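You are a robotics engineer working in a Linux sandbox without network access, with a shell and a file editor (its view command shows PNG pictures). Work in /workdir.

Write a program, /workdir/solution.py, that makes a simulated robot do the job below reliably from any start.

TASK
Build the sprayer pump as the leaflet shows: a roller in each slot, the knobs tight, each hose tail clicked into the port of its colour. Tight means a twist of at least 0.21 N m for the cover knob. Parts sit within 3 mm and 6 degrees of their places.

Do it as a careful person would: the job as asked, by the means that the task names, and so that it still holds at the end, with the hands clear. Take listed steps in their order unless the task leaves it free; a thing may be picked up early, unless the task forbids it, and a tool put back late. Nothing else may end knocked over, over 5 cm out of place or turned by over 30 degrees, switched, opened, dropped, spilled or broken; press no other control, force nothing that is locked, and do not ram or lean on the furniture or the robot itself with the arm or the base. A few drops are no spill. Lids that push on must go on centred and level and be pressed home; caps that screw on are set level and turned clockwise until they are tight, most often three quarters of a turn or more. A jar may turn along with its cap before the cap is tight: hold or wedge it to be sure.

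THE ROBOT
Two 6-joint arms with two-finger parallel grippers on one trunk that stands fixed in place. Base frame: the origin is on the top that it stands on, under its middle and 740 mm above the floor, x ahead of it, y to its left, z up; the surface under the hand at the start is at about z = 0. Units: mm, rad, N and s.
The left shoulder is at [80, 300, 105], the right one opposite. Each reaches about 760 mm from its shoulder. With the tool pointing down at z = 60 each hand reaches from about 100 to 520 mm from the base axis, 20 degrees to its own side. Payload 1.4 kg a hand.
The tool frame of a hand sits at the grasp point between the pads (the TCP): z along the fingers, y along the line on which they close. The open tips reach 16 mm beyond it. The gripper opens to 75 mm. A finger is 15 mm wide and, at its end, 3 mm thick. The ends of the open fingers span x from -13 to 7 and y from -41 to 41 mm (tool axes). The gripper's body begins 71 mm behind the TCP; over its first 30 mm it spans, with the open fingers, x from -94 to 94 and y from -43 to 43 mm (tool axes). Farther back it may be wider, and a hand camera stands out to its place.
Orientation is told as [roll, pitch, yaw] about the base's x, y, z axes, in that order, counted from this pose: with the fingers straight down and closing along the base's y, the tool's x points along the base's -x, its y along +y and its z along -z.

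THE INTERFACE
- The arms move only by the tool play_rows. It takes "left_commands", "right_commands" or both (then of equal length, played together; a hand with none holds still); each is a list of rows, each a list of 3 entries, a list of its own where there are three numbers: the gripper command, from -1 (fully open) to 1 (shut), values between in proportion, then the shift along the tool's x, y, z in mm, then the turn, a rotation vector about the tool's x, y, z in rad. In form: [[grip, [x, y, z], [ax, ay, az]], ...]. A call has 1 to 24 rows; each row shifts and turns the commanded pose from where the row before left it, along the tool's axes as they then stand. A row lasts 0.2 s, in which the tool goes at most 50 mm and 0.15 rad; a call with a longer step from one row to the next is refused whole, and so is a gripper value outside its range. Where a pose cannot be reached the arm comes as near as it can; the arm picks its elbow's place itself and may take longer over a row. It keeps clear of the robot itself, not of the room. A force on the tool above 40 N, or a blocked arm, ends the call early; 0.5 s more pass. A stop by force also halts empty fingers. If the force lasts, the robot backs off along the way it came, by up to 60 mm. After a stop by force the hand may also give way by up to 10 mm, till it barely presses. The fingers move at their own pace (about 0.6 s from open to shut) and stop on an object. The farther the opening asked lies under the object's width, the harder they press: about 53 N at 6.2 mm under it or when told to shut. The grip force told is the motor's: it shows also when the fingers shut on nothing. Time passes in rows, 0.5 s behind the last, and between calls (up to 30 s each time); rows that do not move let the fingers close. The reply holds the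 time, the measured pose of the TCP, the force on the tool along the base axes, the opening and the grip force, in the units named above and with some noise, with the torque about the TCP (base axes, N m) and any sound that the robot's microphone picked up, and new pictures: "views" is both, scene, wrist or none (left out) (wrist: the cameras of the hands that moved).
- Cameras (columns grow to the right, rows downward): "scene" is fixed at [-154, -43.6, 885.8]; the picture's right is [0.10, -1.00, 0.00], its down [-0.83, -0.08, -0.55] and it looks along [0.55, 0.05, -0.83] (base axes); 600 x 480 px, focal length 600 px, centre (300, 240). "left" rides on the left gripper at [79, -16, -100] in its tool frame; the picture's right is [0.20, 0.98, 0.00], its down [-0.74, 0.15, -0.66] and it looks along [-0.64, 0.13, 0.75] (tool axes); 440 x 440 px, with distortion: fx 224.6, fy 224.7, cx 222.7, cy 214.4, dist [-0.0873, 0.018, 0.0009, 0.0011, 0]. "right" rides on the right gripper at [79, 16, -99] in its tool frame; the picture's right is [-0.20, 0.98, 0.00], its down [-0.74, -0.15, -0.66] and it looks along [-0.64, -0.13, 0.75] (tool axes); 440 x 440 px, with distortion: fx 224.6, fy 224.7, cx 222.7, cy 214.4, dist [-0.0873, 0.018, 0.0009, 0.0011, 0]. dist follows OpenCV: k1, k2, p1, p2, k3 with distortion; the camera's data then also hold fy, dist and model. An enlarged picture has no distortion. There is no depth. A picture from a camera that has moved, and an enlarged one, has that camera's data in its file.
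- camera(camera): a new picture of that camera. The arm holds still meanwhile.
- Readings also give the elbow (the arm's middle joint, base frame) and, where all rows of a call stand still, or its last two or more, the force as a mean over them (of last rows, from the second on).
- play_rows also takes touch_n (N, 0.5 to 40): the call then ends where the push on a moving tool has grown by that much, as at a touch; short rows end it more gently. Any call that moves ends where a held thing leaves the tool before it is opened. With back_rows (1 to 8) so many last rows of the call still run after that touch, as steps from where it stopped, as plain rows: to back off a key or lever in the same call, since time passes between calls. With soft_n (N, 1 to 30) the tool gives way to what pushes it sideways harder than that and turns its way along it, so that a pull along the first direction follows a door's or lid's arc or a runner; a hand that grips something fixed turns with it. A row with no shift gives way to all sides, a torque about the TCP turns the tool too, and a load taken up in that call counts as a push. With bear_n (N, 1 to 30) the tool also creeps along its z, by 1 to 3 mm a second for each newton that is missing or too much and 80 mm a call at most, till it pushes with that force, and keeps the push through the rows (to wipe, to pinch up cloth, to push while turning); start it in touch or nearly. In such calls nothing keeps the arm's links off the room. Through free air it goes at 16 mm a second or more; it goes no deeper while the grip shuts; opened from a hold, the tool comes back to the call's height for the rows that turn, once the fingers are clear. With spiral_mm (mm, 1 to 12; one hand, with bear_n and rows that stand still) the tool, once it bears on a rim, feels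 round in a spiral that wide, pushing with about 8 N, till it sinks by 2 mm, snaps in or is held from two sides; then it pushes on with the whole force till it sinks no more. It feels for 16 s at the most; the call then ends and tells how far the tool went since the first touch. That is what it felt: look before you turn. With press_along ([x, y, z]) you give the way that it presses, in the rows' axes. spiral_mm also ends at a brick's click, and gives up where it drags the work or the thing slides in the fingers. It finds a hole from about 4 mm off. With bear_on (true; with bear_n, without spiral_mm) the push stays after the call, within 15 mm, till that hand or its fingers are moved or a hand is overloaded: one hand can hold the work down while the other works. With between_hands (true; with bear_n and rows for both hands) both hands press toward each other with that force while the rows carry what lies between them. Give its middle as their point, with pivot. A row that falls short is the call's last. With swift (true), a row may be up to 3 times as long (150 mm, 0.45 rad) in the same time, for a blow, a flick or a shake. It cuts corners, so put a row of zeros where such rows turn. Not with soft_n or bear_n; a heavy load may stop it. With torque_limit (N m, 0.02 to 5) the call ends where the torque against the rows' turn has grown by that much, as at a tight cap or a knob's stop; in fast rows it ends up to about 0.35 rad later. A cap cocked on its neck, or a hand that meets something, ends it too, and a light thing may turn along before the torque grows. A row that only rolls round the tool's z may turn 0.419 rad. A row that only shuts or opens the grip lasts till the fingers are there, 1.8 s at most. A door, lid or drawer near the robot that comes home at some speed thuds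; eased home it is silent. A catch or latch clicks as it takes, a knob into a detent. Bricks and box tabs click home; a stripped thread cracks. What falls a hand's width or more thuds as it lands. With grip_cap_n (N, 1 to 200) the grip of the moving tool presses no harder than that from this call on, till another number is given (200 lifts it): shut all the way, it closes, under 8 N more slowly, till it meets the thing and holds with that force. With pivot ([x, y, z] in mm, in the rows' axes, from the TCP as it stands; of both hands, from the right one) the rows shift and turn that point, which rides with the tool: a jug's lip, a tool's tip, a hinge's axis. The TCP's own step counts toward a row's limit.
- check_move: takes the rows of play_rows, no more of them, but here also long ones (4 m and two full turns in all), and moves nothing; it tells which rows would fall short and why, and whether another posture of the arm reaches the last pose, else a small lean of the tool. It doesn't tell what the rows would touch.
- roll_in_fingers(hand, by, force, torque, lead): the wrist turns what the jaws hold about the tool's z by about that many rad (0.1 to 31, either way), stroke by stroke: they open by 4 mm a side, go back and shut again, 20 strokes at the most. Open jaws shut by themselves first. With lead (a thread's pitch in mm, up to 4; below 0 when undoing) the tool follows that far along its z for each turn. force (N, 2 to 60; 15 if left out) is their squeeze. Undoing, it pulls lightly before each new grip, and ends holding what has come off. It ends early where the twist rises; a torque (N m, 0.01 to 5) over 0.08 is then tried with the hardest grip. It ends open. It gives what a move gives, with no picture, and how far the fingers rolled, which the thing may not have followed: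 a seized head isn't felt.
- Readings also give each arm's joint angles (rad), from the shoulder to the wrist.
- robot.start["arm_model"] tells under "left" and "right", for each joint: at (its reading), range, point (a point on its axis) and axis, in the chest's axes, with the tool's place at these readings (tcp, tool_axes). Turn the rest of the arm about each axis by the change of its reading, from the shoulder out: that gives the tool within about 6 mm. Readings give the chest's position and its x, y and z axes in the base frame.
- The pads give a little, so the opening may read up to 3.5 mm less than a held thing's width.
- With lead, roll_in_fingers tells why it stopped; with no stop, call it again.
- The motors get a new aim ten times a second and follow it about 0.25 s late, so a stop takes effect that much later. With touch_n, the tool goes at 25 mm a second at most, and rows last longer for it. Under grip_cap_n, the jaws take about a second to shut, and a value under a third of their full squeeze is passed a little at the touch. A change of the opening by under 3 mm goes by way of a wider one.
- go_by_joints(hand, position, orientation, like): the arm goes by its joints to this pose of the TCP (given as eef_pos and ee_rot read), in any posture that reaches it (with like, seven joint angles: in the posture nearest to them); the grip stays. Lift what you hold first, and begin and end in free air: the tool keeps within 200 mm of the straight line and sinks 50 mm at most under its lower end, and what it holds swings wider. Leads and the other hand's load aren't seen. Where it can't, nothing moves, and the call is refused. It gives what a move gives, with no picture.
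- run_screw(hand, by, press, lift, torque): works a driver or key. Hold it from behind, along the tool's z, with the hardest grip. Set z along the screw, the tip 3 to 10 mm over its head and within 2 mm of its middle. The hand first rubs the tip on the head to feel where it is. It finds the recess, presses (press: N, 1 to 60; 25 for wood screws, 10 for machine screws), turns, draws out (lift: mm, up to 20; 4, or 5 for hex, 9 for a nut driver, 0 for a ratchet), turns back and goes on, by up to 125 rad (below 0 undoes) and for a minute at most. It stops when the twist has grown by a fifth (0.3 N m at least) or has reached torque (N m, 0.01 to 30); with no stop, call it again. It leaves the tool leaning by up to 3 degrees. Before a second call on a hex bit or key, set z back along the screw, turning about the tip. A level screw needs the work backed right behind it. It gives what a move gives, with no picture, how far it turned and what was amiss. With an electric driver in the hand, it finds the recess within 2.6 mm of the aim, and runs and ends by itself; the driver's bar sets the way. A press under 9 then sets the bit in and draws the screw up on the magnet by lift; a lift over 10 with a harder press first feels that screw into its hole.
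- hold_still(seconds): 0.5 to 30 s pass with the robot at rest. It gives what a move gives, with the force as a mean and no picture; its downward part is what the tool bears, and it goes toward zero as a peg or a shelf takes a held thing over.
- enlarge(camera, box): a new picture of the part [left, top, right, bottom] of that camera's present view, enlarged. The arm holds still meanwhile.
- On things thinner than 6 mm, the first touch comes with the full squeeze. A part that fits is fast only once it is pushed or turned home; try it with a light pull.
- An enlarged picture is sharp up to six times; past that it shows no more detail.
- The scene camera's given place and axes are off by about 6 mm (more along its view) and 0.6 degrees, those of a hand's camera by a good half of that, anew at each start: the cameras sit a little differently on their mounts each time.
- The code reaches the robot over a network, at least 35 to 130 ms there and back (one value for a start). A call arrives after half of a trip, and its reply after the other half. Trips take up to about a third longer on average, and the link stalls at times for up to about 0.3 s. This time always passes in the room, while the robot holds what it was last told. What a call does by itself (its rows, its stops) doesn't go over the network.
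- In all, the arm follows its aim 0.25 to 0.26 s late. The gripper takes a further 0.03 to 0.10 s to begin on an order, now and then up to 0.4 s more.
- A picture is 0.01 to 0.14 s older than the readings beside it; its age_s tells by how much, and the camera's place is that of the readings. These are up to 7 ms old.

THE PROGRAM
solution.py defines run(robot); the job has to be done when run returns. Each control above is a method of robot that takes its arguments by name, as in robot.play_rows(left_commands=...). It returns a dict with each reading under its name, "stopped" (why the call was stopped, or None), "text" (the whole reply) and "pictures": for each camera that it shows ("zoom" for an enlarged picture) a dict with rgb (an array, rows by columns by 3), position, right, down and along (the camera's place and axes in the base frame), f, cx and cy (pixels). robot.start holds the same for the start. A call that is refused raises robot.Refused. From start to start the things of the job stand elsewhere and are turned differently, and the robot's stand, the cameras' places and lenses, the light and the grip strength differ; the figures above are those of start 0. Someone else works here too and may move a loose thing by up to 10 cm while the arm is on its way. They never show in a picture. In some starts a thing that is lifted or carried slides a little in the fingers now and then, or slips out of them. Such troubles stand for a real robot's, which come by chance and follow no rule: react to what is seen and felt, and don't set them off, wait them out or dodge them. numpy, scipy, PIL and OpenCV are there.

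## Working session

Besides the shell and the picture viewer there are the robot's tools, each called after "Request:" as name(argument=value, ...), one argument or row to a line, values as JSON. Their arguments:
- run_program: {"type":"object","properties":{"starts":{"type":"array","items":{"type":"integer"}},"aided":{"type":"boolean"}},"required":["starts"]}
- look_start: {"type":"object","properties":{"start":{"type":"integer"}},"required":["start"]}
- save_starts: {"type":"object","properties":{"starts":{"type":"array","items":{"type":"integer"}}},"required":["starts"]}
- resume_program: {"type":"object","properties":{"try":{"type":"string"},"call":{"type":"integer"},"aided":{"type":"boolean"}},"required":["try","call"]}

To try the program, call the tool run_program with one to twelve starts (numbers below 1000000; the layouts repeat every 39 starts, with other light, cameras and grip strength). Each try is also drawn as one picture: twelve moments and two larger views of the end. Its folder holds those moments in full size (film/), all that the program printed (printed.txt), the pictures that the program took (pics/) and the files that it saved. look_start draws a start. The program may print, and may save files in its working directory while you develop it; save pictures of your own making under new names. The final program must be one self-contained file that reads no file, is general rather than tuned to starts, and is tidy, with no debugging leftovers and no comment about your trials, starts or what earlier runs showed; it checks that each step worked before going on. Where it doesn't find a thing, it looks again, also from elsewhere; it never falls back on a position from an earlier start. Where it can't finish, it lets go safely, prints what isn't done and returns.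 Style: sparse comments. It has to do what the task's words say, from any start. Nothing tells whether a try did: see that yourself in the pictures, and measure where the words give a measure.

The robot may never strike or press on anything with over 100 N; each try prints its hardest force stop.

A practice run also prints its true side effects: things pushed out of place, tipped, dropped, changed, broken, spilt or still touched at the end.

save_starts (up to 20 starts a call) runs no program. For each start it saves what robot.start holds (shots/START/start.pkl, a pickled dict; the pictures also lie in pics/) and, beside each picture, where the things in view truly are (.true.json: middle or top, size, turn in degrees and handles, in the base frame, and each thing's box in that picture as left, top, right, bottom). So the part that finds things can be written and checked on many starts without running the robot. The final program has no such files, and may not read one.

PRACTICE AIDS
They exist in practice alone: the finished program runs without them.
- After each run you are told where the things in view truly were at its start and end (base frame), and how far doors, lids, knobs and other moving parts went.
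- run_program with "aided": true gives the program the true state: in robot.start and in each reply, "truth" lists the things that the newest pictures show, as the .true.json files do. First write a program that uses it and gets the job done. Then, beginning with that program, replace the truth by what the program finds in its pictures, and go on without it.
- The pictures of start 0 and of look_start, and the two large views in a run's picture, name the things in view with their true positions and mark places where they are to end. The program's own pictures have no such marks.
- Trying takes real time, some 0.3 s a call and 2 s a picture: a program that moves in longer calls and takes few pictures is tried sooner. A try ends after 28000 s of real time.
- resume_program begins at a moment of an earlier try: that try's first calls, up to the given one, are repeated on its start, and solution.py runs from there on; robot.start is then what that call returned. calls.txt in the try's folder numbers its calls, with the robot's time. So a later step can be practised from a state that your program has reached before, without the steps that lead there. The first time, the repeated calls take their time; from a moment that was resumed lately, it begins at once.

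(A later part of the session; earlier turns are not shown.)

```bash
cd /workdir && wc -l src/*.py && cat src/e_job.py
```

```text
   89 src/a_geom.py
  244 src/b_shapes.py
  125 src/c_vision.py
  259 src/d_arm.py
  632 src/e_job.py
 1349 total
# ---------------------------------------------------------------- parts

# Each part's frame sits in the middle of its top. shapes: its outline standing, held and fitted;
# top: its height on the board; seated: in the pump; depth: how far down the fingertips reach;
# period: its symmetry; bulk: enclosing cylinders (radius, low, high); patch: its (hue, size, z)
# from afar; edges: how many outline points prove it.
Part = namedtuple('Part', 'name count shapes top seated width depth period bulk patch edges')
Shapes = namedtuple('Shapes', 'standing held fitted')
ROTOR = Part('rotor', 1, Shapes(rotor_shape, rotor_shape, seated_rotor_shape), 106, 116.5, 16, 30, PI / 3,
             ((33, -82, -51), (8.5, -92, 0)), ('dark', 18, -66), 70)
ROLLER = Part('roller', 6, Shapes(roller_shape, whole_roller_shape, seated_roller_shape), 45, 65.6, 16, 9, 0,
              ((8.5, -31, 0),), ('pale', 6, -9), 25)
COVER = Part('cover', 1, Shapes(cover_shape, cover_shape, seated_cover_shape), 51, 91.2, 46, 11, 2 * PI,
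             ((53, -25, -15), (23.5, -15, 0)), ('blue', 15, -13), 110)
BEARING = Part('bearing', 1, Shapes(bearing_shape, bearing_shape, seated_bearing_shape), 34, 96.2, 32, 9, 0,
               ((16.5, -20, 0),), ('ungreen', 9, -2), 65)
KNOB = Part('knob', 3, Shapes(knob_shape, knob_shape, knob_shape), 38, 100.3, 31, 9, PI / 3,
            ((16.5, -24, 0),), ('dark', 9, -6), 50)
TAILS = {hue: Part(f'{hue} hose tail', 1,
                   Shapes(*(partial(shape, hue=hue) for shape in (tail_shape, whole_tail_shape, seated_tail_shape))),
                   72, 98.2, 16.5, 27, PI / 3, ((14.5, -42, -32), (9, -58, 0)), (hue, 9, -27), 45) for hue in PORTS}
PARTS = (ROTOR, ROLLER, COVER, BEARING, KNOB, *TAILS.values())
HOUSING = [(0, 0, 48, 0, RIM), *((x, y, 4.5, 0, STUD) for x, y, _ in STUDS),
           *((x, y, 10, 0, RIM) for x, y, _ in STUDS), *((x, y, 15.5, 0, PORT) for x, y, _ in PORTS.values())]
Way = namedtuple('Way', 'cost yaw swing leeway')
TIP, EDGE = 16.0, np.array([5.5, 0, 16])  # the fingertips' middle and their near edge, from the TCP
PROBES = ((0, 0), (0, 0), (-1.6, 0), (1.6, 0), (0, 1.6), (0, -1.6), (-2.8, 1), (-2.8, -1), (2.8, 1), (2.8, -1))


class Thing:
    """One part: where it is, where it can be put back, where it would land if let go, how far off it sits."""

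    def __init__(self, part, pose):
        self.part, self.pose, self.home, self.landing, self.offset = part, pose, pose, None, None

    @property
    def place(self):
        return self.pose[:3, 3]

    @property
    def length(self):
        return -min(low for _, low, _ in self.part.bulk)

    @property
    def posts(self):
        centres = [moved(self.pose, UP * (low + high) / 2) for _, low, high in self.part.bulk]
        return [(x, y, radius, z - (high - low) / 2, z + (high - low) / 2)
                for (x, y, z), (radius, low, high) in zip(centres, self.part.bulk)]


def grasp_of(part, yaw, tilt):
    """The tool's pose in the part's frame."""
    return hand_pose(-part.depth * UP, yaw, tilt) @ frame(-TIP * UP)


def clearance(tool, width, posts):
    corners = np.array(hand_hulls(width)[:4])
    shares = np.linspace(0, 1, 8)[:, None, None, None]
    rims = np.concatenate([corners, (corners + corners[:, [2, 3, 0, 1, 6, 7, 4, 5]]) / 2], 1)
    fingers = shares * rims[:, [0, 1, 2, 3, 8, 9]] + (1 - shares) * rims[:, [4, 5, 6, 7, 12, 13]]
    body = np.stack(np.meshgrid(np.linspace(-94, 94, 15), np.linspace(-43, 43, 7), -68), -1)
    points, posts = moved(tool, np.r_[fingers.reshape(-1, 1, 3), body.reshape(-1, 1, 3)]), np.array(posts)
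    return np.maximum(norm(points[..., :2] - posts[:, :2], axis=2) - posts[:, 2], points[..., 2] - posts[:, 4]).min()


def seek(view, part, place, radius, yaws=None):
    """The best fit of an upright part near a place."""
    yaws = np.arange(0, part.period + 1e-6, .2) if yaws is None else yaws
    finds = [find for find in view.search(part.shapes.standing, upright(place), radius, yaws)[:2] if find[0] > .22]
    fits = [fit([(view, part.shapes.standing)], pose, (5, 3, .02, .15), reach=3) for _, pose in finds]
    return max(fits, key=lambda found: found.count, default=Fit(upright(place), 0, 0))


def proven(found, part):
    return found.share > .62 and found.count >= part.edges


# ---------------------------------------------------------------- the job

def park(arm):
    """Lifts the idle hand and swings it to its own side."""
    arm.sweep(*(arm.eased(hand_pose(arm.shoulder + 200 * heading(yaw) + 260 * UP, yaw, 0))
                for yaw in (arm.bearing(arm.tool[:3, 3]), .35 * np.sign(arm.shoulder[1]))))


class Job:
    def __init__(self, robot):
        self.robot, self.arm = robot, Arm(robot, 'left')
        self.loose, self.fitted = [], []
        self.held, self.hold, self.grasp, self.pump = None, np.eye(4), np.eye(4), np.eye(4)

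    def lookout(self, bearing, radius=290, height=200):
        return self.arm.eased(hand_pose(self.arm.shoulder + radius * heading(bearing) + height * UP, bearing, 0))

    def sighting(self, view, finds):
        fits = [fit([(view, empty_pump_shape)], pose, (10, 10, .06, .1), reach=7)
                for _, pose in sorted(finds, key=lambda find: -find[0])[:2]]
        best = max(fits, key=lambda found: found.count, default=None)
        if best and best.share > .62 and best.count > 130:
            pump = fit([(view, empty_pump_shape)], best.pose, (10, 10, .1, .1), reach=1.5).pose
            return [(self.arm.motors, self.arm.side, inv(pump) @ view.camera)]
        return []

    def find_pump(self):
        arm = self.arm
        for radius in (290, 220):
            for bearing in np.array([-.6, -.2, -1., .2, -1.4]):
                arm.sweep(self.lookout(bearing, radius))
                view = arm.look()
                for place in view.blobs('blue', 35, 40)[:3]:
                    finds = view.search(empty_pump_shape, upright(place * (1, 1, 0)), 60, np.arange(48) * PI / 24)
                    sightings = self.sighting(view, finds)
                    if sightings:
                        return arm.calibrate(sightings)
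        raise Failure('the pump housing was not found')

    def calibrate(self):
        """Looks at the pump from all round, and at the fingertips, to learn the arm's errors."""
        arm, sightings, fingers = self.arm, [], []
        bearing = arm.bearing(MID)
        for turn, tilt, back, side, height in (
                (0, .2, 20, 0, 185), (0, .3, 0, -20, 150), (-.6, .15, 10, 50, 150), (-1.3, .1, 0, 0, 160),
                (-.7, .3, -30, -50, 170), (0, 0, 90, -70, 150), (0, .1, 70, 70, 135), (0, .4, -30, 90, 190),
                (.6, .3, -20, 50, 165), (1.3, .1, 0, 0, 150), (.6, .1, 20, -50, 140), (0, 0, 40, 0, 125)):
            place = -back * heading(bearing + turn) + side * heading(bearing + PI / 2) + height * UP
            arm.sweep(arm.eased(hand_pose(place, bearing + turn, tilt)))
            view = arm.look(45 * UP, 125)
            sightings += self.sighting(view, view.search(empty_pump_shape, np.eye(4), 24, (-.1, 0, .1)))
            if sightings:
                arm.calibrate(sightings)
            if abs(turn) > .5 and side <= 0:
                fingers += [self.finger_sight(width) for width in (20, 75)]
        if len(sightings) < 6:
            raise Failure('the pump housing was not seen well enough')
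        self.find_fingers(fingers)
        arm.calibrate(sightings)

    def finger_sight(self, width):
        arm = self.arm
        arm.open_to(width)
        view = arm.look(arm.tool[:3, 3], 52)
        view.camera, view.free[5:-5, 5:-5] = arm.mount, 1
        return view, partial(finger_shape, width=arm.width)

    def find_fingers(self, sights):
        starts = [view.search(shape, np.eye(4), 9)[0][1] for view, shape in sights]
        best = max((fit(sights, np.eye(4), (4, 4, .005, .005), start, 2) for start in starts), key=lambda found: found.count)
        if best.share > .4:
            self.arm.mount = inv(best.pose) @ self.arm.mount

    def missing(self, part):
        return part.count - sum(thing.part is part for thing in self.loose + self.fitted)

    def spot(self, view):
        """Takes note of the parts in a view that are not yet known."""
        def free(place, room):
            on_pump = abs(place[0]) < 110 and abs(place[1]) < 50
            return not on_pump and norm(place) < 450 and all(norm((place - thing.place)[:2]) > room for thing in self.loose)

        for part in PARTS:
            hue, size, z = part.patch
            for place in [place for place in view.blobs(hue, size, part.top + z) if free(place, 15)][:part.count + 5]:
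                if self.missing(part):
                    found = seek(view, part, place - z * UP, 1.4 * size + 4)
                    if proven(found, part) and free(found.pose[:3, 3], 15):
                        self.loose.append(Thing(part, upright((*found.pose[:2, 3], part.top), yaw_of(found.pose))))

    def survey(self):
        arm = self.arm
        for radius, turns in ((290, (.45, 0, -.4, -.75, .8)), (350, (.65, .25, -.2, -.6)), (220, (-.7, -.2, .3, .8))):
            for turn in turns:
                if any(map(self.missing, PARTS)):
                    self.travel(self.lookout(arm.bearing(MID) + turn, radius))
                    self.spot(arm.look(moved(arm.tool @ arm.mount, (0, -42, 100)), 54))

    def posts(self, but=None):
        return HOUSING + [post for thing in self.loose + self.fitted if thing is not but for post in thing.posts]

    def screens(self, but=None):
        return [post for thing in self.loose + self.fitted if thing is not but for post in thing.posts]

    def overhead(self, pose):
        """The pose, raised if need be so that hand and load pass over everything on the board."""
        low = moved(self.hold, -self.held.length * UP) if self.held else TIP * UP
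        rise = max(post[4] for post in self.posts(self.held)) + 22 - moved(pose, low)[2]
        return self.arm.eased(raised(pose, max(rise, 0)))

    def travel(self, target):
        arm = self.arm
        tops = [(self.overhead(pose), pose) for pose in (arm.tool, target)]
        if not arm.sweep(*(top for top, pose in tops if top[2, 3] > pose[2, 3] + 3), target):
            raise Failure('the arm was stopped on its way')

    def ways(self, thing, pose, rise, tilt, gap, budget=np.inf):
        """Each way for the hand to stand at a part's pose and above it."""
        arm, posts, ways = self.arm, self.posts(thing), []
        for yaw in np.arange(48) * PI / 24:
            swing = wrap(yaw_of(pose) + yaw - arm.bearing(pose[:3, 3]))
            if abs(swing) > min(2.1, budget):
                continue
            tool = pose @ grasp_of(thing.part, yaw, tilt)
            room = min(clearance(tool, thing.part.width + more, posts) for more in (0, gap))
            cost = abs(swing) + max(0, 6 - room)
            leeway = arm.leeway(raised(tool, rise)) if room > 1 and cost < budget else 0
            leeway = min(leeway, arm.leeway(tool)) if leeway > .025 else 0
            if leeway > .025:
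                ways.append(Way(cost + 40 * max(0, .1 - leeway), yaw, swing, leeway))
        return ways

    def plan(self, thing, seat, drop, high):
        """Chooses a grasp, and the seat turned to suit it, that the arm reaches at both ends."""
        period, plans = thing.part.period, [(np.inf, 0, 0, 0)]
        for tilt in sorted(np.arange(-5, 14) * .06, key=abs):
            low, budget = drop and drop + EDGE[0] * abs(tilt), min(plans)[0] - 6 * abs(tilt)
            ends = self.ways(thing, raised(seat, low), high - low, tilt, 8, budget)
            starts = self.ways(thing, thing.pose, 22, tilt, 22, budget - min(ends).cost) if ends else []
            plans += [(6 * abs(tilt) + start.cost + end.cost, tilt, start.yaw, end.yaw) for start in starts for end in ends
                      if not period or abs(wrap(end.yaw - start.yaw, period)) < .01]
        if len(plans) == 1:
            raise Failure('there is no way to hold it')
        _, tilt, start, end = min(plans)
        return grasp_of(thing.part, start, tilt), seat @ upright(MID, end - start)

    def plan_strokes(self, thing, seat):
        """Chooses a grasp, the seat turned to where a stroke begins, and the stroke's angle."""
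        plans = []
        for tilt in np.arange(1, 12) * .06:
            if plans and min(plans)[0] < 4 * tilt - PI:
                break
            starts = self.ways(thing, thing.pose, 22, tilt, 22)
            swings = np.sort([way.swing for way in self.ways(thing, seat, 14, tilt, 16) if way.leeway > LEEWAY])
            run = max(np.split(swings, np.flatnonzero(np.diff(swings) > .2) + 1), key=len)
            if starts and len(run) > 4:
                angle = min(np.ptp(run), PI)
                plans.append((4 * tilt - angle, tilt, min(starts).yaw, run.mean() + angle / 2, angle))
        if not plans:
            raise Failure('there is no way to turn it')
        _, tilt, yaw, first, angle = min(plans)
        return grasp_of(thing.part, yaw, tilt), upright(seat[:3, 3], self.arm.bearing(seat[:3, 3]) + first - yaw), angle

    def gaze(self, thing, margin=8):
        radius = max(radius for radius, _, _ in thing.part.bulk)
        return self.arm.look(moved(thing.pose, -.5 * thing.length * UP), .5 * thing.length + radius + margin, self.screens(thing))

    def recognise(self, thing, place, radius, yaws=None):
        """The pose of an upright part that is expected near a place, or None."""
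        view, fits = self.gaze(thing), []
        for rise in (0, 3, -3):
            if all(found.share < .75 for found in fits):
                fits.append(seek(view, thing.part, place + rise * UP, radius, yaws))
        best = max(fits, key=lambda found: found.count)
        if best.share > .5 and best.count > thing.part.edges / 2:
            return upright(best.pose[:3, 3], yaw_of(best.pose))

    def locate(self, thing, radius):
        turns = np.array([0, -.1, .1] if thing.part.period else [0])
        pose = self.recognise(thing, thing.place, radius, yaw_of(thing.pose) + turns)
        if pose is None:
            self.loose.remove(thing)
            raise Failure('it is no longer where it was')
        thing.pose = thing.home = pose

    def pick(self, thing, grasp):
        arm, part = self.arm, thing.part
        arm.aim_grip(part.width + 22)
        self.travel(arm.eased(raised(thing.pose @ grasp, part.depth + 40)))
        self.locate(thing, 14)
        arm.slide(arm.eased(raised(thing.pose @ grasp, part.depth + 8)))
        arm.settle(TIP * UP, 1.2)
        self.locate(thing, 4)
        for _ in range(2):
            arm.slide(thing.pose @ grasp)
            arm.settle(TIP * UP, 1.2)
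            self.locate(thing, 4)
            if norm((inv(grasp) @ inv(thing.pose) @ arm.tool)[:3, 3]) < 2:
                break
        self.loose.remove(thing)
< truncated lines 285-310 >
...                   key=lambda other: other.count)
        if found.share > .5:
            thing.pose, self.hold = found.pose, inv(self.arm.tool) @ found.pose
        return found.share > .5

    def check_hold(self, strictly=False):
        if not self.find_hold() and strictly:
            raise Failure('it is not seen in the fingers')
        if self.depth < max(4.5, self.held.part.depth - 10) or lean_of(self.grasp @ self.hold) > .1:
            raise Failure('it has slid in the fingers')

    def check_pump(self):
        if self.held:
            self.held.pose = self.arm.tool @ self.hold
        cover = next((thing for thing in self.fitted if thing.part is COVER), None)
        view = self.arm.look(50 * UP, 120, self.screens(cover) + (self.held.posts if self.held else []))
        found = fit([(view, closed_pump_shape if cover else pump_shape)], self.pump, (3, 2, .01, .02), reach=4)
        if found.share > .55 and found.count > 50:
            self.pump = found.pose
        elif found.share < .3:
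            raise Failure('the pump is not seen where it was')

    def check_rotor(self):
        rotor = self.fitted[0]
        screens = [post for thing in self.loose + [self.held] if thing for post in thing.posts]
        view = self.arm.look(moved(self.pump, AXLE + RIM * UP), 48, screens)
        seat = self.pump @ upright(AXLE + ROTOR.seated * UP, yaw_of(rotor.pose))
        found = fit([(view, seated_rotor_shape)], seat, (.7, .4, .003, .06), reach=3)
        if found.share > .5 and found.count > 30:
            pose = inv(self.pump) @ found.pose
            rotor.pose = upright((*pose[:2, 3], ROTOR.seated), yaw_of(pose))

    def inspect(self, thing, swings=(None, 1, -1, 0)):
        """How far off its seat a part is seen, from other sides too if need be; None if it is not there."""
        arm, part, seat = self.arm, thing.part, self.pump @ thing.pose
        shaft = [(*moved(self.pump, AXLE)[:2], 9, RIM, ROTOR.seated)] if part in (ROLLER, BEARING) else []
        play, yaws = 11 if part is ROLLER else 4, np.arange(-3, 4) * .15 if part.period else (0,)
        for swing in swings:
            if swing is not None:
                yaw = arm.bearing(seat[:3, 3]) + swing
                self.travel(self.overhead(hand_pose(seat[:3, 3] + 30 * heading(yaw), yaw, 0)))
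            view = arm.look(moved(seat, min(0, part.patch[2] + 9) * UP), 2 * part.patch[1] + 24, shaft)
            if len(view.outline(part.shapes.fitted, seat)) > 24:
                merit, pose = view.search(part.shapes.fitted, seat, play + 2, yaws)[0]
                if merit > (.65 if part is ROLLER else .35) and norm((pose - seat)[:3, 3]) < play:
                    return (pose - seat)[:3, 3]

    def sits(self, thing, seat):
        """Counts a part as fitted if it is seen in that seat."""
        self.fitted.append(thing)
        thing.pose = seat
        thing.offset = self.inspect(thing)
        if thing.offset is None:
            self.fitted.pop()
        elif thing.part is ROLLER:
            self.nudge(thing)
        return thing in self.fitted

    def bring(self, thing, grasp, seat, high):
        """Picks a part up and holds it `high` over its seat."""
        arm = self.arm
        self.pick(thing, grasp)
        self.travel(self.overhead(raised(self.pump @ seat, high + 10) @ inv(self.hold)))
        thing.landing = raised(seat, 8.7 * (thing.part is KNOB))
        self.check_hold()
        arm.slide(arm.eased(raised(self.pump @ seat, high + 10) @ inv(self.hold)))
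        arm.settle(self.foot, 2.5)
        arm.slide(raised(self.pump @ seat, high) @ inv(self.hold), pace=5)
        self.check_hold()
        self.check_pump()

    def fetch(self, part, seat, drop, high):
        """Brings the nearest such part over its seat, which comes back turned to suit the grasp."""
        thing = self.nearest(part, self.arm.shoulder)
        grasp, seat = self.plan(thing, seat, drop, high)
        self.bring(thing, grasp, seat, high)
        return seat

    @property
    def foot(self):
        return moved(self.hold, -self.held.length * UP)

    @property
    def depth(self):
        return -moved(inv(self.hold), TIP * UP)[2]

    def lower(self, seat, until, gate=-9, force=8):
        """Brings the held part down the seat's axis till it is `until` above it, or lands. Gives its height."""
        arm, foot = self.arm, self.foot
        home = self.pump @ seat @ inv(self.hold)
        end = moved(home, foot)
        aimed = moved(arm.true_chain(arm.goal)[0], foot)[2] - end[2]
        frictions, last, stalls, waits = [2.5, 2.5], np.inf, 0, 0
        while True:
            off, push = moved(arm.tool, foot) - end, arm.force[2] - np.clip(np.median(frictions), 0, 7)
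            if gate + 1 < off[2] < gate + 5 and norm(off[:2]) > .7 and waits < 5:
                waits += 1
            else:
                if off[2] > last - .7:
                    stalls += 1
                else:
                    stalls, last = 0, off[2]
                    frictions.append(arm.force[2])
                if off[2] < until or stalls > (2 if off[2] < 1.5 else 3) + 4 * (push < force / 2):
                    return off[2]
                aimed -= min(np.clip((force - push) / 3.5, -1, 2.5), off[2] - until + 1)
            arm.correct(.6 * arm.miss(foot) * (1, 1, 0), foot)
            arm.play([arm.solve(raised(home, aimed))])

    def insert(self, seat, until, gate, enough, force=8):
        """Lowers the held part through a gate. Where it lands higher than `enough`, looks again and tries close by."""
        arm = self.arm
        for ahead, aside in PROBES:
            sight = moved(arm.tool, self.foot) - moved(arm.tool, arm.mount[:3, 3])
            bearing = np.arctan2(sight[1], sight[0])
            aim = frame(ahead * heading(bearing) + aside * heading(bearing + PI / 2)) @ seat
            height = self.lower(aim, until, gate, force)
            if height < enough:
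                return aim
            arm.slide(raised(self.pump @ seat, max(height, gate) + 12) @ inv(self.hold), pace=5)
            arm.slide(raised(self.pump @ seat, max(height, gate) + 9) @ inv(self.hold))
            self.check_hold()
            self.check_pump()
        raise Failure('it would not go in')

    def let_go(self):
        arm, part = self.arm, self.held.part
        arm.open_to(part.width + 8)
        self.held = None
        arm.slide(arm.eased(raised(arm.tool, part.depth + 10)), pace=6)

    def release(self, seat):
        thing = self.held
        self.let_go()
        if not self.sits(thing, seat):
            raise Failure('it is not in its place')

    def nearest(self, part, place):
        things = [thing for thing in self.loose if thing.part is part]
        if not things:
            raise Failure('it was not found')
        return min(things, key=lambda thing: norm((thing.place - place)[:2]))

    def fit_rotor(self):
        seat = self.fetch(ROTOR, upright(AXLE + ROTOR.seated * UP), 0, 44)
        self.insert(frame(-.4 * AXLE) @ seat, 22, 31.6, 25)
        self.check_hold()
        self.check_pump()
        self.insert(seat, -2, 10, 2.5)
        self.release(seat)

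    def slot(self, index):
        return upright(moved(self.fitted[0].pose, SLOT * heading(index * PI / 3)) * (1, 1, 0) + ROLLER.seated * UP)

    def fit_roller(self):
        empty = [index for index in range(6)
                 if all(norm(thing.place - self.slot(index)[:3, 3]) > 10 for thing in self.fitted)]
        index = min(empty, key=lambda index: norm(self.slot(index)[:3, 3] - self.arm.shoulder))
        seat = self.fetch(ROLLER, self.slot(index), 11.5, 44)
        self.check_rotor()
        seat[:3, 3] = self.slot(index)[:3, 3]
        self.insert(seat, self.depth + 2.5 + EDGE[0] * (PI - lean_of(self.grasp)), 30.5, 22)
        self.release(seat)

    def nudge(self, roller):
        """Draws a roller that stands out of its slot back in, with the shut fingers' edge on the outside of its top."""
        arm, out = self.arm, (roller.place - AXLE) * (1, 1, 0) / SLOT
        tips = Thing(ROLLER._replace(width=0, depth=-8), upright(roller.place + 9 * out))
        for _ in range(3):
            if roller.offset is None or roller.offset @ out < 2.3:
                return
            ways = [(way.cost + 8 * tilt, way.yaw, tilt) for tilt in (.2, .3, .4, .5)
                    for way in self.ways(tips, tips.pose, 10, tilt, 0) if heading(way.yaw) @ out > .3]
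            if not ways:
                return
            edge = self.pump @ hand_pose(roller.place + roller.offset + 4.5 * out + 3 * UP, *min(ways)[1:]) @ frame(-EDGE)
            arm.aim_grip(0)
            self.travel(raised(edge, 12))
            arm.settle(EDGE, 1.5)
            arm.slide(edge, pace=5)
            arm.settle(EDGE, .8)
            arm.play([arm.goal] * 5, bear_n=3)
            arm.slide(frame(-(roller.offset @ out + 3) * out) @ edge, pace=1.5, bear_n=3)
            arm.slide(arm.eased(raised(arm.true_chain(arm.goal)[0], 25)), pace=4)
            arm.adrift = True
            arm.aim_grip(ROLLER.width + 22)
            roller.offset = self.inspect(roller, (1, -1, 0))

    def fit_cover(self):
        seat = self.fetch(COVER, upright(AXLE + COVER.seated * UP), 0, 62)
        self.insert(seat, 31, 50, 34)
        self.check_hold()
        self.check_pump()
        self.insert(seat, -2, 18.7, 2)
        self.release(seat)

    def fit_bearing(self):
        seat = self.fetch(BEARING, upright(AXLE + BEARING.seated * UP), 4.6, 54)
        self.insert(seat, 27, 42, 30)
        self.check_hold()
        self.check_pump()
        self.insert(seat, 6, 15, 9)
        self.release(seat)

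    def regrip(self, seat, grasp):
        """Lets go of the knob, turns the hand back and takes it again. Gives its height over the seat."""
        arm, knob = self.arm, self.held
        knob.pose = arm.tool @ self.hold
        arm.open_to(KNOB.width + 16)
        if arm.adrift:
            arm.anchor()
        arm.twist(self.foot, wrap(yaw_of(seat @ grasp @ inv(arm.true_chain(arm.goal)[0])) - PI / 2) + PI / 2)
        stud = moved(self.pump, seat[:3, 3])
        seen = self.recognise(knob, np.r_[stud[:2], knob.place[2]], 4)
        if seen is None or norm(seen[:2, 3] - stud[:2]) > 5:
            raise Failure('it is not seen on its stud')
        place = np.r_[(seen[:2, 3] + stud[:2]) / 2, seen[2, 3]]
        self.hold, knob.landing = inv(grasp), raised(seat, place[2] - stud[2])
        arm.slide(upright(place, yaw_of(seat)) @ grasp)
        arm.settle(self.foot, 1.8, 3)
        arm.clasp(KNOB.width)
        return place[2] - stud[2]

    def tighten(self, idle, steps):
        """Turns on by small steps. True once the twist is about twice what is asked."""
        for _ in range(steps):
            self.arm.twist(self.foot, -.06)
            if self.arm.read('torque')[2] > idle + .45:
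                return True
        return False

    def fit_knob(self, stud):
        arm, knob = self.arm, self.nearest(KNOB, stud)
        grasp, seat, angle = self.plan_strokes(knob, upright(stud + KNOB.seated * UP))
        if norm((knob.place - stud)[:2]) < 10:
            self.straddle(self.pump @ upright(knob.place, yaw_of(seat)) @ grasp, KNOB)
            self.loose.remove(knob)
            self.held, self.hold, knob.home = knob, inv(grasp), None
            self.regrip(seat, grasp)
        else:
            self.bring(knob, grasp, seat, 22)
            self.insert(seat, -2, 8.7, 10)
            knob.home = None
        idles = [.1]
        for _ in range(int(9 * 2 * PI / angle)):
            free = arm.twist(self.foot, -angle, torque_limit=.25)
            if free:
                idles.append(arm.read('torque')[2])
            height = self.regrip(seat, grasp)
            if not free and self.tighten(np.median(idles), min(14, int(angle / .06))):
                if height > 4:
                    raise Failure('it is tight before it is down')
                return self.release(seat)
            if not free:
                self.regrip(seat, grasp)
        raise Failure('it would not come tight')

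    def fit_tail(self, hue):
        arm = self.arm
        seat = self.fetch(TAILS[hue], upright(PORTS[hue] + TAILS[hue].seated * UP), 0, 34)
        arm.sound = ''
        aim = self.insert(seat, -1.5, 16.5, 6)
        for force in (15, 22):
            if 'snap' not in arm.sound:
                self.lower(aim, -5, force=force)
        if 'snap' not in arm.sound:
            raise Failure('it did not click in')
        self.release(seat)

    def put_back(self):
        arm, home = self.arm, self.held.home
        if norm((moved(arm.tool, self.foot) - home[:3, 3])[:2]) > 20:
            arm.slide(raised(arm.tool, 25), pace=5)
            self.travel(arm.eased(raised(home, 30) @ inv(self.hold)))
            self.find_hold()
        arm.slide(raised(home, max(0, (arm.tool @ self.hold - home)[2, 3])) @ inv(self.hold), pace=5)
        self.lower(inv(self.pump) @ home, 0, 10)
        self.let_go()

    def free_hand(self):
        """Puts back what the hand carries. Where that can't be, opens, lifts and looks if the part is on the pump."""
        arm, thing = self.arm, self.held
        arm.adrift = True
        if thing and thing.home is not None and arm.least > 0:
            with suppress(Failure):
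                return self.put_back()
        self.held = None
        arm.open_to(arm.width + 12)
        arm.slide(arm.eased(raised(arm.tool, 40)), pace=8)
        if thing and thing.landing is not None and self.sits(thing, thing.landing):
            if thing.part in (KNOB, *TAILS.values()):
                self.loose.append(self.fitted.pop())

    def attempt(self, name, step):
        count = len(self.fitted)
        for again in range(6):
            try:
                if again:
                    self.free_hand()
                    self.survey()
                return len(self.fitted) > count or step()
            except Failure as trouble:
                print(f'{name}: {trouble}')
        self.free_hand()
        raise Failure(f'gave up on the {name}')

    def steps(self):
        return [('rotor', self.fit_rotor),
                *((f'roller {n + 1}', self.fit_roller) for n in range(6)),
                ('cover', self.fit_cover), ('bearing', self.fit_bearing),
                *((f'knob {n + 1}', partial(self.fit_knob, stud)) for n, stud in enumerate(STUDS)),
                *((f'{hue} hose tail', partial(self.fit_tail, hue)) for hue in PORTS)]


def run(robot):
    job = Job(robot)
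    steps = job.steps()
    try:
        park(Arm(robot, 'right'))
        job.find_pump()
        job.calibrate()
        job.survey()
        while steps:
            job.attempt(*steps[0])
            steps.pop(0)
    except Failure as trouble:
        print(f'Stopped: {trouble}')
    with suppress(Failure):
        job.travel(job.lookout(job.arm.bearing(MID) + .5))
    print('Not done: ' + ', '.join(name for name, _ in steps) if steps else 'The pump is built.')
```

```bash
cd /workdir && cat src/d_arm.py && cat solution.py && cat build.sh && cat tmp/n1.py
```

```text
# ---------------------------------------------------------------- arm

BACKLASH = np.array([.0024, .0003, .0003, .001, .0015, .0012])
LEEWAY = .08


def camera_pose(picture):
    axes = np.stack([picture['right'], picture['down'], picture['along']], 1)
    return frame(picture['position'], Rotation.from_matrix(axes).as_matrix())


class Arm:
    """One arm, with a model of where its tool truly is for given joint readings."""

    def __init__(self, robot, hand):
        self.robot, self.hand, self.reply = robot, hand, robot.start
        model, chest = robot.start['arm_model'][hand], np.array(robot.start['chest position'])
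        self.used = norm(model['axis'], axis=1) > .5
        self.home, self.limits, self.axes, self.points = (
            np.array(model[key], float)[self.used] for key in ('at', 'range', 'axis', 'point'))
        self.axes /= norm(self.axes, axis=1)[:, None]
        self.points += chest
        self.rest = frame(model['tcp'] + chest, Rotation.from_matrix(np.transpose(model['tool_axes'])).as_matrix())
        self.lens = {key: robot.start['pictures'][hand][key] for key in ('f', 'cx', 'cy', 'dist')}
        self.size = robot.start['pictures'][hand]['rgb'].shape[0]
        self.told_mount = self.mount = inv(self.told()) @ camera_pose(robot.start['pictures'][hand])
        self.shots = 1
        self.base, self.flange = np.eye(4), np.eye(4)
        self.offsets, self.backlash, self.side = np.zeros(6), np.zeros(6), np.zeros(6)
        self.angles, self.grip = self.home, -1.0
        self.least, self.sound = -np.inf, ''
        self.take_stock(True)

    def read(self, name):
        return self.reply[f'{self.hand}_{name}']

    def told(self):
        return frame(self.read('eef_pos'), Rotation.from_euler('xyz', self.read('ee_rot')).as_matrix() @ DOWNWARD)

    def take_stock(self, stopped):
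        """Tracks the motors, and the side of its backlash on which each one lies."""
        angles = np.array(self.read('joint angles'))[self.used]
        self.side, self.angles = np.clip(self.side + (angles - self.angles) / .0025, -1, 1), angles
        self.motors = self.solve(self.told(), angles, self.chain)
        if stopped:
            self.aim, self.goal, self.trim = self.told(), self.joints, self.motors - self.joints
            self.adrift = True

    def anchor(self):
        """Rows are relative to an aim that a stop leaves unknown; an absolute move on the spot sets it anew."""
        self.take_stock(True)
        with suppress(self.robot.Refused):
            self.reply = self.robot.go_by_joints(hand=self.hand, position=list(self.read('eef_pos')),
                                                 orientation=list(self.read('ee_rot')), like=list(self.read('joint angles')))
            self.take_stock(False)
            self.adrift = False

    def chain(self, joints):
        pose, axes, points = np.eye(4), np.zeros((6, 3)), np.zeros((6, 3))
        for i, angle in enumerate(joints - self.home):
            axes[i], points[i] = pose[:3, :3] @ self.axes[i], moved(pose, self.points[i])
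            turn = rot(self.axes[i] * angle)
            pose = pose @ frame(self.points[i] - turn @ self.points[i], turn)
        return pose @ self.rest, axes, points

    def true_chain(self, joints):
        pose, axes, points = self.chain(joints + self.offsets)
        return self.base @ pose @ self.flange, axes @ self.base[:3, :3].T, moved(self.base, points)

    def solve(self, target, joints=None, chain=None):
        joints = self.goal if joints is None else joints
        for _ in range(30):
            pose, axes, points = (chain or self.true_chain)(joints)
            miss = np.r_[target[:3, 3] - pose[:3, 3], 200 * turn_of(target @ inv(pose))]
            if np.abs(miss).max() < .005:
                return joints
            slopes = np.c_[np.cross(axes, pose[:3, 3] - points), 200 * axes]
            step = np.linalg.solve(slopes @ slopes.T + 4 * np.eye(6), slopes @ miss)
            joints = joints + step * min(1, .4 / np.abs(step).max())
        return np.full(6, np.nan)

    def reach(self, target):
        """The joints for a pose, found from a posture that faces it."""
        joints = self.home.copy()
        pose, axes, _ = self.true_chain(joints)
        joints[0] += axes[0, 2] * wrap(self.bearing(target[:3, 3]) - self.bearing(pose[:3, 3]))
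        return self.solve(target, joints)

    def leeway(self, target):
        """How far the pose keeps the joints off their limits, and the elbow off being too straight for fine work."""
        joints = self.reach(target)
        return np.nan_to_num(np.r_[joints - self.limits[:, 0], self.limits[:, 1] - joints, (joints[2] - .4) / 5].min())

    @property
    def shoulder(self):
        return moved(self.base, self.points[0]) * (1, 1, 0)

    def bearing(self, place):
        away = place - self.shoulder
        return np.arctan2(away[1], away[0])

    def eased(self, target):
        """The pose, leaning outward just as much as the wrist needs."""
        axis = heading(self.bearing(target[:3, 3]) - PI / 2)
        for lean in np.arange(0, 1, .03):
            pose = frame(target[:3, 3], rot(axis * lean) @ target[:3, :3])
            if self.leeway(pose) > LEEWAY:
                return pose
        raise Failure('a place is out of reach')

    @property
    def joints(self):
        return self.motors - self.backlash * self.side

    @property
    def tool(self):
        return self.true_chain(self.joints)[0]

    @property
    def width(self):
        return self.read('grip_width')

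    @property
    def force(self):
        return self.base[:3, :3] @ self.read('force')

    def play(self, path, **options):
        """Runs through joint goals, one a row. False if the robot stopped short."""
        if not np.isfinite(path).all():
            raise Failure('a move is out of reach')
        for first in range(0, len(path), 24):
            rows, aim = [], self.aim
            for joints in path[first:first + 24]:
                pose = self.chain(joints + self.trim)[0]
                step, aim = twist_of(inv(aim) @ pose), pose
                rows.append([self.grip, step[:3].tolist(), step[3:].tolist()])
            try:
                self.reply = self.robot.play_rows(**{f'{self.hand}_commands': rows}, **options)
            except self.robot.Refused as refusal:
                raise Failure(f'a move was refused: {refusal}')
            self.aim, self.goal = aim, joints
            stopped = bool(self.reply['stopped']) or 'approached as far as' in self.reply['text']
            self.take_stock(stopped)
            self.sound = self.reply['text'].partition('heard:')[2].partition('\n')[0] or self.sound
            if self.width < self.least:
                self.least = -np.inf
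                raise Failure('it slipped out of the fingers')
            if stopped:
                return False
        return True

    def sweep(self, *targets):
        """Goes through poses by the joints, starting and ending gently."""
        if self.adrift:
            self.anchor()
        path = [self.goal]
        for target in targets:
            start, end = path[-1], self.reach(target)
            if not np.isfinite(end).all():
                raise Failure('a place is out of reach')
            poses = [self.chain(joints)[0] for joints in np.linspace(start, end, 7)]
            steps = np.array([twist_of(inv(a) @ b) for a, b in zip(poses, poses[1:])])
            rows = 6 * 1.57 * max(norm(steps[:, :3], axis=1).max() / 40, norm(steps[:, 3:], axis=1).max() / .11)
            path += [start + (end - start) * (1 - np.cos(s)) / 2 for s in np.linspace(0, PI, int(rows) + 2)[1:]]
        self.trim = np.zeros(6)
        return self.play(path + path[-1:])

    def slide(self, target, pace=12.0, **options):
        """Goes straight to a pose, by `pace` mm a row at most."""
        start = self.true_chain(self.goal)[0]
        shift, turn = target[:3, 3] - start[:3, 3], turn_of(inv(start) @ target)
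        path = [self.goal]
        for s in np.linspace(0, 1, int(max(norm(shift) / pace, norm(turn) / .08)) + 2)[1:]:
            path.append(self.solve(frame(start[:3, 3] + s * shift, start[:3, :3] @ rot(s * turn)), path[-1]))
        return self.play(path[1:], **options)

    def twist(self, point, angle, **options):
        """Turns the hand about the vertical through a point of the tool."""
        start = self.true_chain(self.goal)[0]
        axis, path = frame(moved(start, point)), [self.goal]
        for turn in np.linspace(0, angle, int(abs(angle) / .135) + 2)[1:]:
            path.append(self.solve(axis @ upright(MID, turn) @ inv(axis) @ start, path[-1]))
        return self.play(path[1:], **options)

    def miss(self, point):
        """How far a point of the tool lags behind its goal."""
        return moved(self.true_chain(self.goal)[0], point) - moved(self.tool, point)

    def correct(self, shift, point):
        """Shifts the next moves by the three big joints, whose friction matters least."""
        pose, axes, points = self.true_chain(self.joints)
        slopes = np.cross(axes, moved(pose, point) - points)[:3]
        self.trim = np.clip(self.trim + np.r_[np.linalg.solve(slopes.T, shift), 0, 0, 0], -.06, .06)

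    def settle(self, point, within, tries=8):
        """Trims the joints till a point of the tool is near its goal."""
        if norm(turn_of(inv(self.tool) @ self.true_chain(self.goal)[0])) > .015:
            self.trim = np.clip(self.trim + .7 * (self.goal - self.joints), -.06, .06)
            self.play([self.goal])
        miss = np.zeros(3)
        for _ in range(tries):
            last, miss = miss, self.miss(point)
            if norm(miss * (1, 1, .6)) < within:
                return
            self.correct((.45 if miss @ last < 0 else .8) * miss, point)
            self.play([self.goal])
        if norm(self.miss(point)[:2]) > 5:
            raise Failure('the hand does not get to its place')

    def aim_grip(self, width):
        self.grip, self.least = float(np.clip(1 - width / 37.5, -1, 1)), -np.inf

    def open_to(self, width):
        self.aim_grip(width)
        self.play([self.goal] * 3)

    def clasp(self, width):
        """Shuts the fingers on something that wide, and from then on watches that it stays."""
        self.open_to(0)
        if not width - 4.5 < self.width < width + 2.5:
            raise Failure('the fingers missed it')
        self.least = width - 7

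    def look(self, place=None, radius=0, posts=()):
        """An enlarged picture round a place, or the whole view."""
        half, middle = self.size / 2, np.full(2, self.size / 2)
        if place is not None:
            local = moved(inv(self.tool @ self.mount), place)
            ray, lens = local[:2] / max(local[2], 1), self.lens
            bend = 1 + lens['dist'][0] * min(ray @ ray, 2) + lens['dist'][1] * min(ray @ ray, 2) ** 2
            half = int(np.clip(lens['f'] * radius / max(local[2], 1), 37, half))
            middle = np.clip(lens['f'] * bend * ray + (lens['cx'], lens['cy']), half, self.size - half).round()
        box = [int(edge) for edge in (*(middle - half), *(middle + half))]
        picture = self.robot.enlarge(camera=self.hand, box=box)['pictures']['zoom']
        self.shots += 1
        drift = twist_of(inv(self.told() @ self.told_mount) @ camera_pose(picture)) / self.shots
        self.told_mount = self.told_mount @ frame(drift[:3], drift[3:])
        self.motors = self.solve(camera_pose(picture) @ inv(self.told_mount), self.motors, self.chain)
        tool = self.tool
        return View(picture, tool @ self.mount, [moved(tool, hull) for hull in hand_hulls(self.width)], posts)

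    def calibrate(self, sightings):
        """Fits the arm's errors to (motors, backlash sides, true camera pose) sightings."""
        motors, _, camera = sightings[0]
        told = self.chain(motors)[0] @ self.mount @ inv(camera)
        base, rim = inv(upright(told[:3, 3], yaw_of(told))), frame(RIM * UP)
        spread = np.r_[[30] * 3, .01, .01, .2, [.06] * 6, BACKLASH * .5 + .0004, [1] * 3, [.006] * 3]

        def misses(scaled):
            x = scaled * spread
            self.base, self.flange = base @ frame(x[:3], x[3:6]), frame(x[18:21], x[21:])
            self.offsets, self.backlash = x[6:12], BACKLASH + x[12:18]
            errors = [twist_of(inv(rim) @ self.true_chain(motors - self.backlash * side)[0] @ self.mount @ inv(camera) @ rim)
                      for motors, side, camera in sightings]
            errors = np.array(errors) / np.repeat([.4, .002], 3)
            return np.r_[(errors / (1 + (errors / 4) ** 2) ** .25).ravel(), scaled]

        return misses(least_squares(misses, np.zeros(24), max_nfev=20).x)[:-24].reshape(-1, 6)

import sys; sys.path.insert(0,'/workdir/dev')
from dbg import *
import dbg
def run(robot):
    job=restore(robot,'/workdir/runs/030_start10/ck_rollers.pkl'); arm=job.arm
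    def tr(roller,tag,pt):
        T=[]
        for cam in ('left','scene'):
            r=job.robot.camera(camera=cam); T=[t for t in things(r) if 'roller' in t['name'] and norm((moved(TP,t['centre'])-roller.place)[:2])<13]
            if T: break
        e=moved(arm.tool,pt); out=(roller.place-AXLE)*(1,1,0)/SLOT
        print(tag,'r %.1f t%s'%(norm((moved(TP,T[0]['centre'])-AXLE)[:2]),T[0]['tilt']) if T else 'hidden','| edge r %.1f side %.1f z %.1f'%((e-AXLE)@out,(e-AXLE)@np.cross(UP,out),e[2]),'F %.1f %.1f'%(arm.force@out,arm.force[2]))
    for i in (3,4,5,6):
        roller=job.fitted[i]
        out=(roller.place-AXLE)*(1,1,0)/SLOT
        b=arm.bearing(roller.place); d=wrap(np.arctan2(out[1],out[0])-b); s=np.sign(d)
        yaw=b+s*max(abs(d),min(1.05,abs(d)+.6)); pt=np.array([-1,0,16.])
        for phi in np.arange(0,.8,.04):
            R=frame(MID,heading(yaw)*phi*-s)@hand_pose(MID,yaw,0)
            pt[1]=-3*np.sign(R[2,1]) if phi else 0
            edge=job.pump@frame(roller.place+roller.offset+7*out+3*UP)@R@frame(-pt)
            if arm.leeway(raised(edge,12))>.04: break
        print('roller',i,'d %.2f phi %.2f'%(d,phi),'clear',clearance(frame(-14*out+5*UP)@edge,0,job.posts()))
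        arm.aim_grip(0); job.travel(raised(edge,12)); arm.settle(pt,1.5); arm.slide(edge,pace=5); arm.settle(pt,.8)
        tr(roller,'above',pt)
        for k in range(12):
            edge=raised(edge,-1); arm.slide(edge)
            if moved(arm.tool,pt)[2]<68 and arm.force[2]>4: break
        tr(roller,'down %d'%k,pt)
        for k in range(6):
            edge=frame(-3*out)@edge; arm.slide(edge); tr(roller,' drag',pt)
        arm.slide(arm.eased(raised(edge,30)),pace=4); arm.open_to(40); tr(roller,'lifted',pt)
#!/bin/bash
cd /workdir; cat src/*.py > dev/core.py
import re,glob,numpy as np,sys
np.set_printoptions(suppress=True,precision=1,linewidth=200)
for d in sorted(glob.glob('/workdir/runs/%s_start*'%sys.argv[1])):
    L=open(d+'/dbg.txt').read().split('\n'); out=[]; step=''
    for i,l in enumerate(L):
        if l.startswith('STEP'): step=l.split()[2]
        if l.startswith('  SEATT roller'):
            t=re.search(r'est seat \((\S+) (\S+) (\S+) .* true \[(.*?)\] \S+ (\S+)',l); tr=np.array(t[4].split(),float)
            out.append((step,np.hypot(tr[0],tr[1]+5.4),t[5]))
    s='';p=None
    for a,r,t in out: s+=(' | ' if a!=p else '>')+'%.1f'%r+('' if t=='0' else '(t%s)'%t); p=a
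    print(d.split('/')[-1].ljust(12),s)
```

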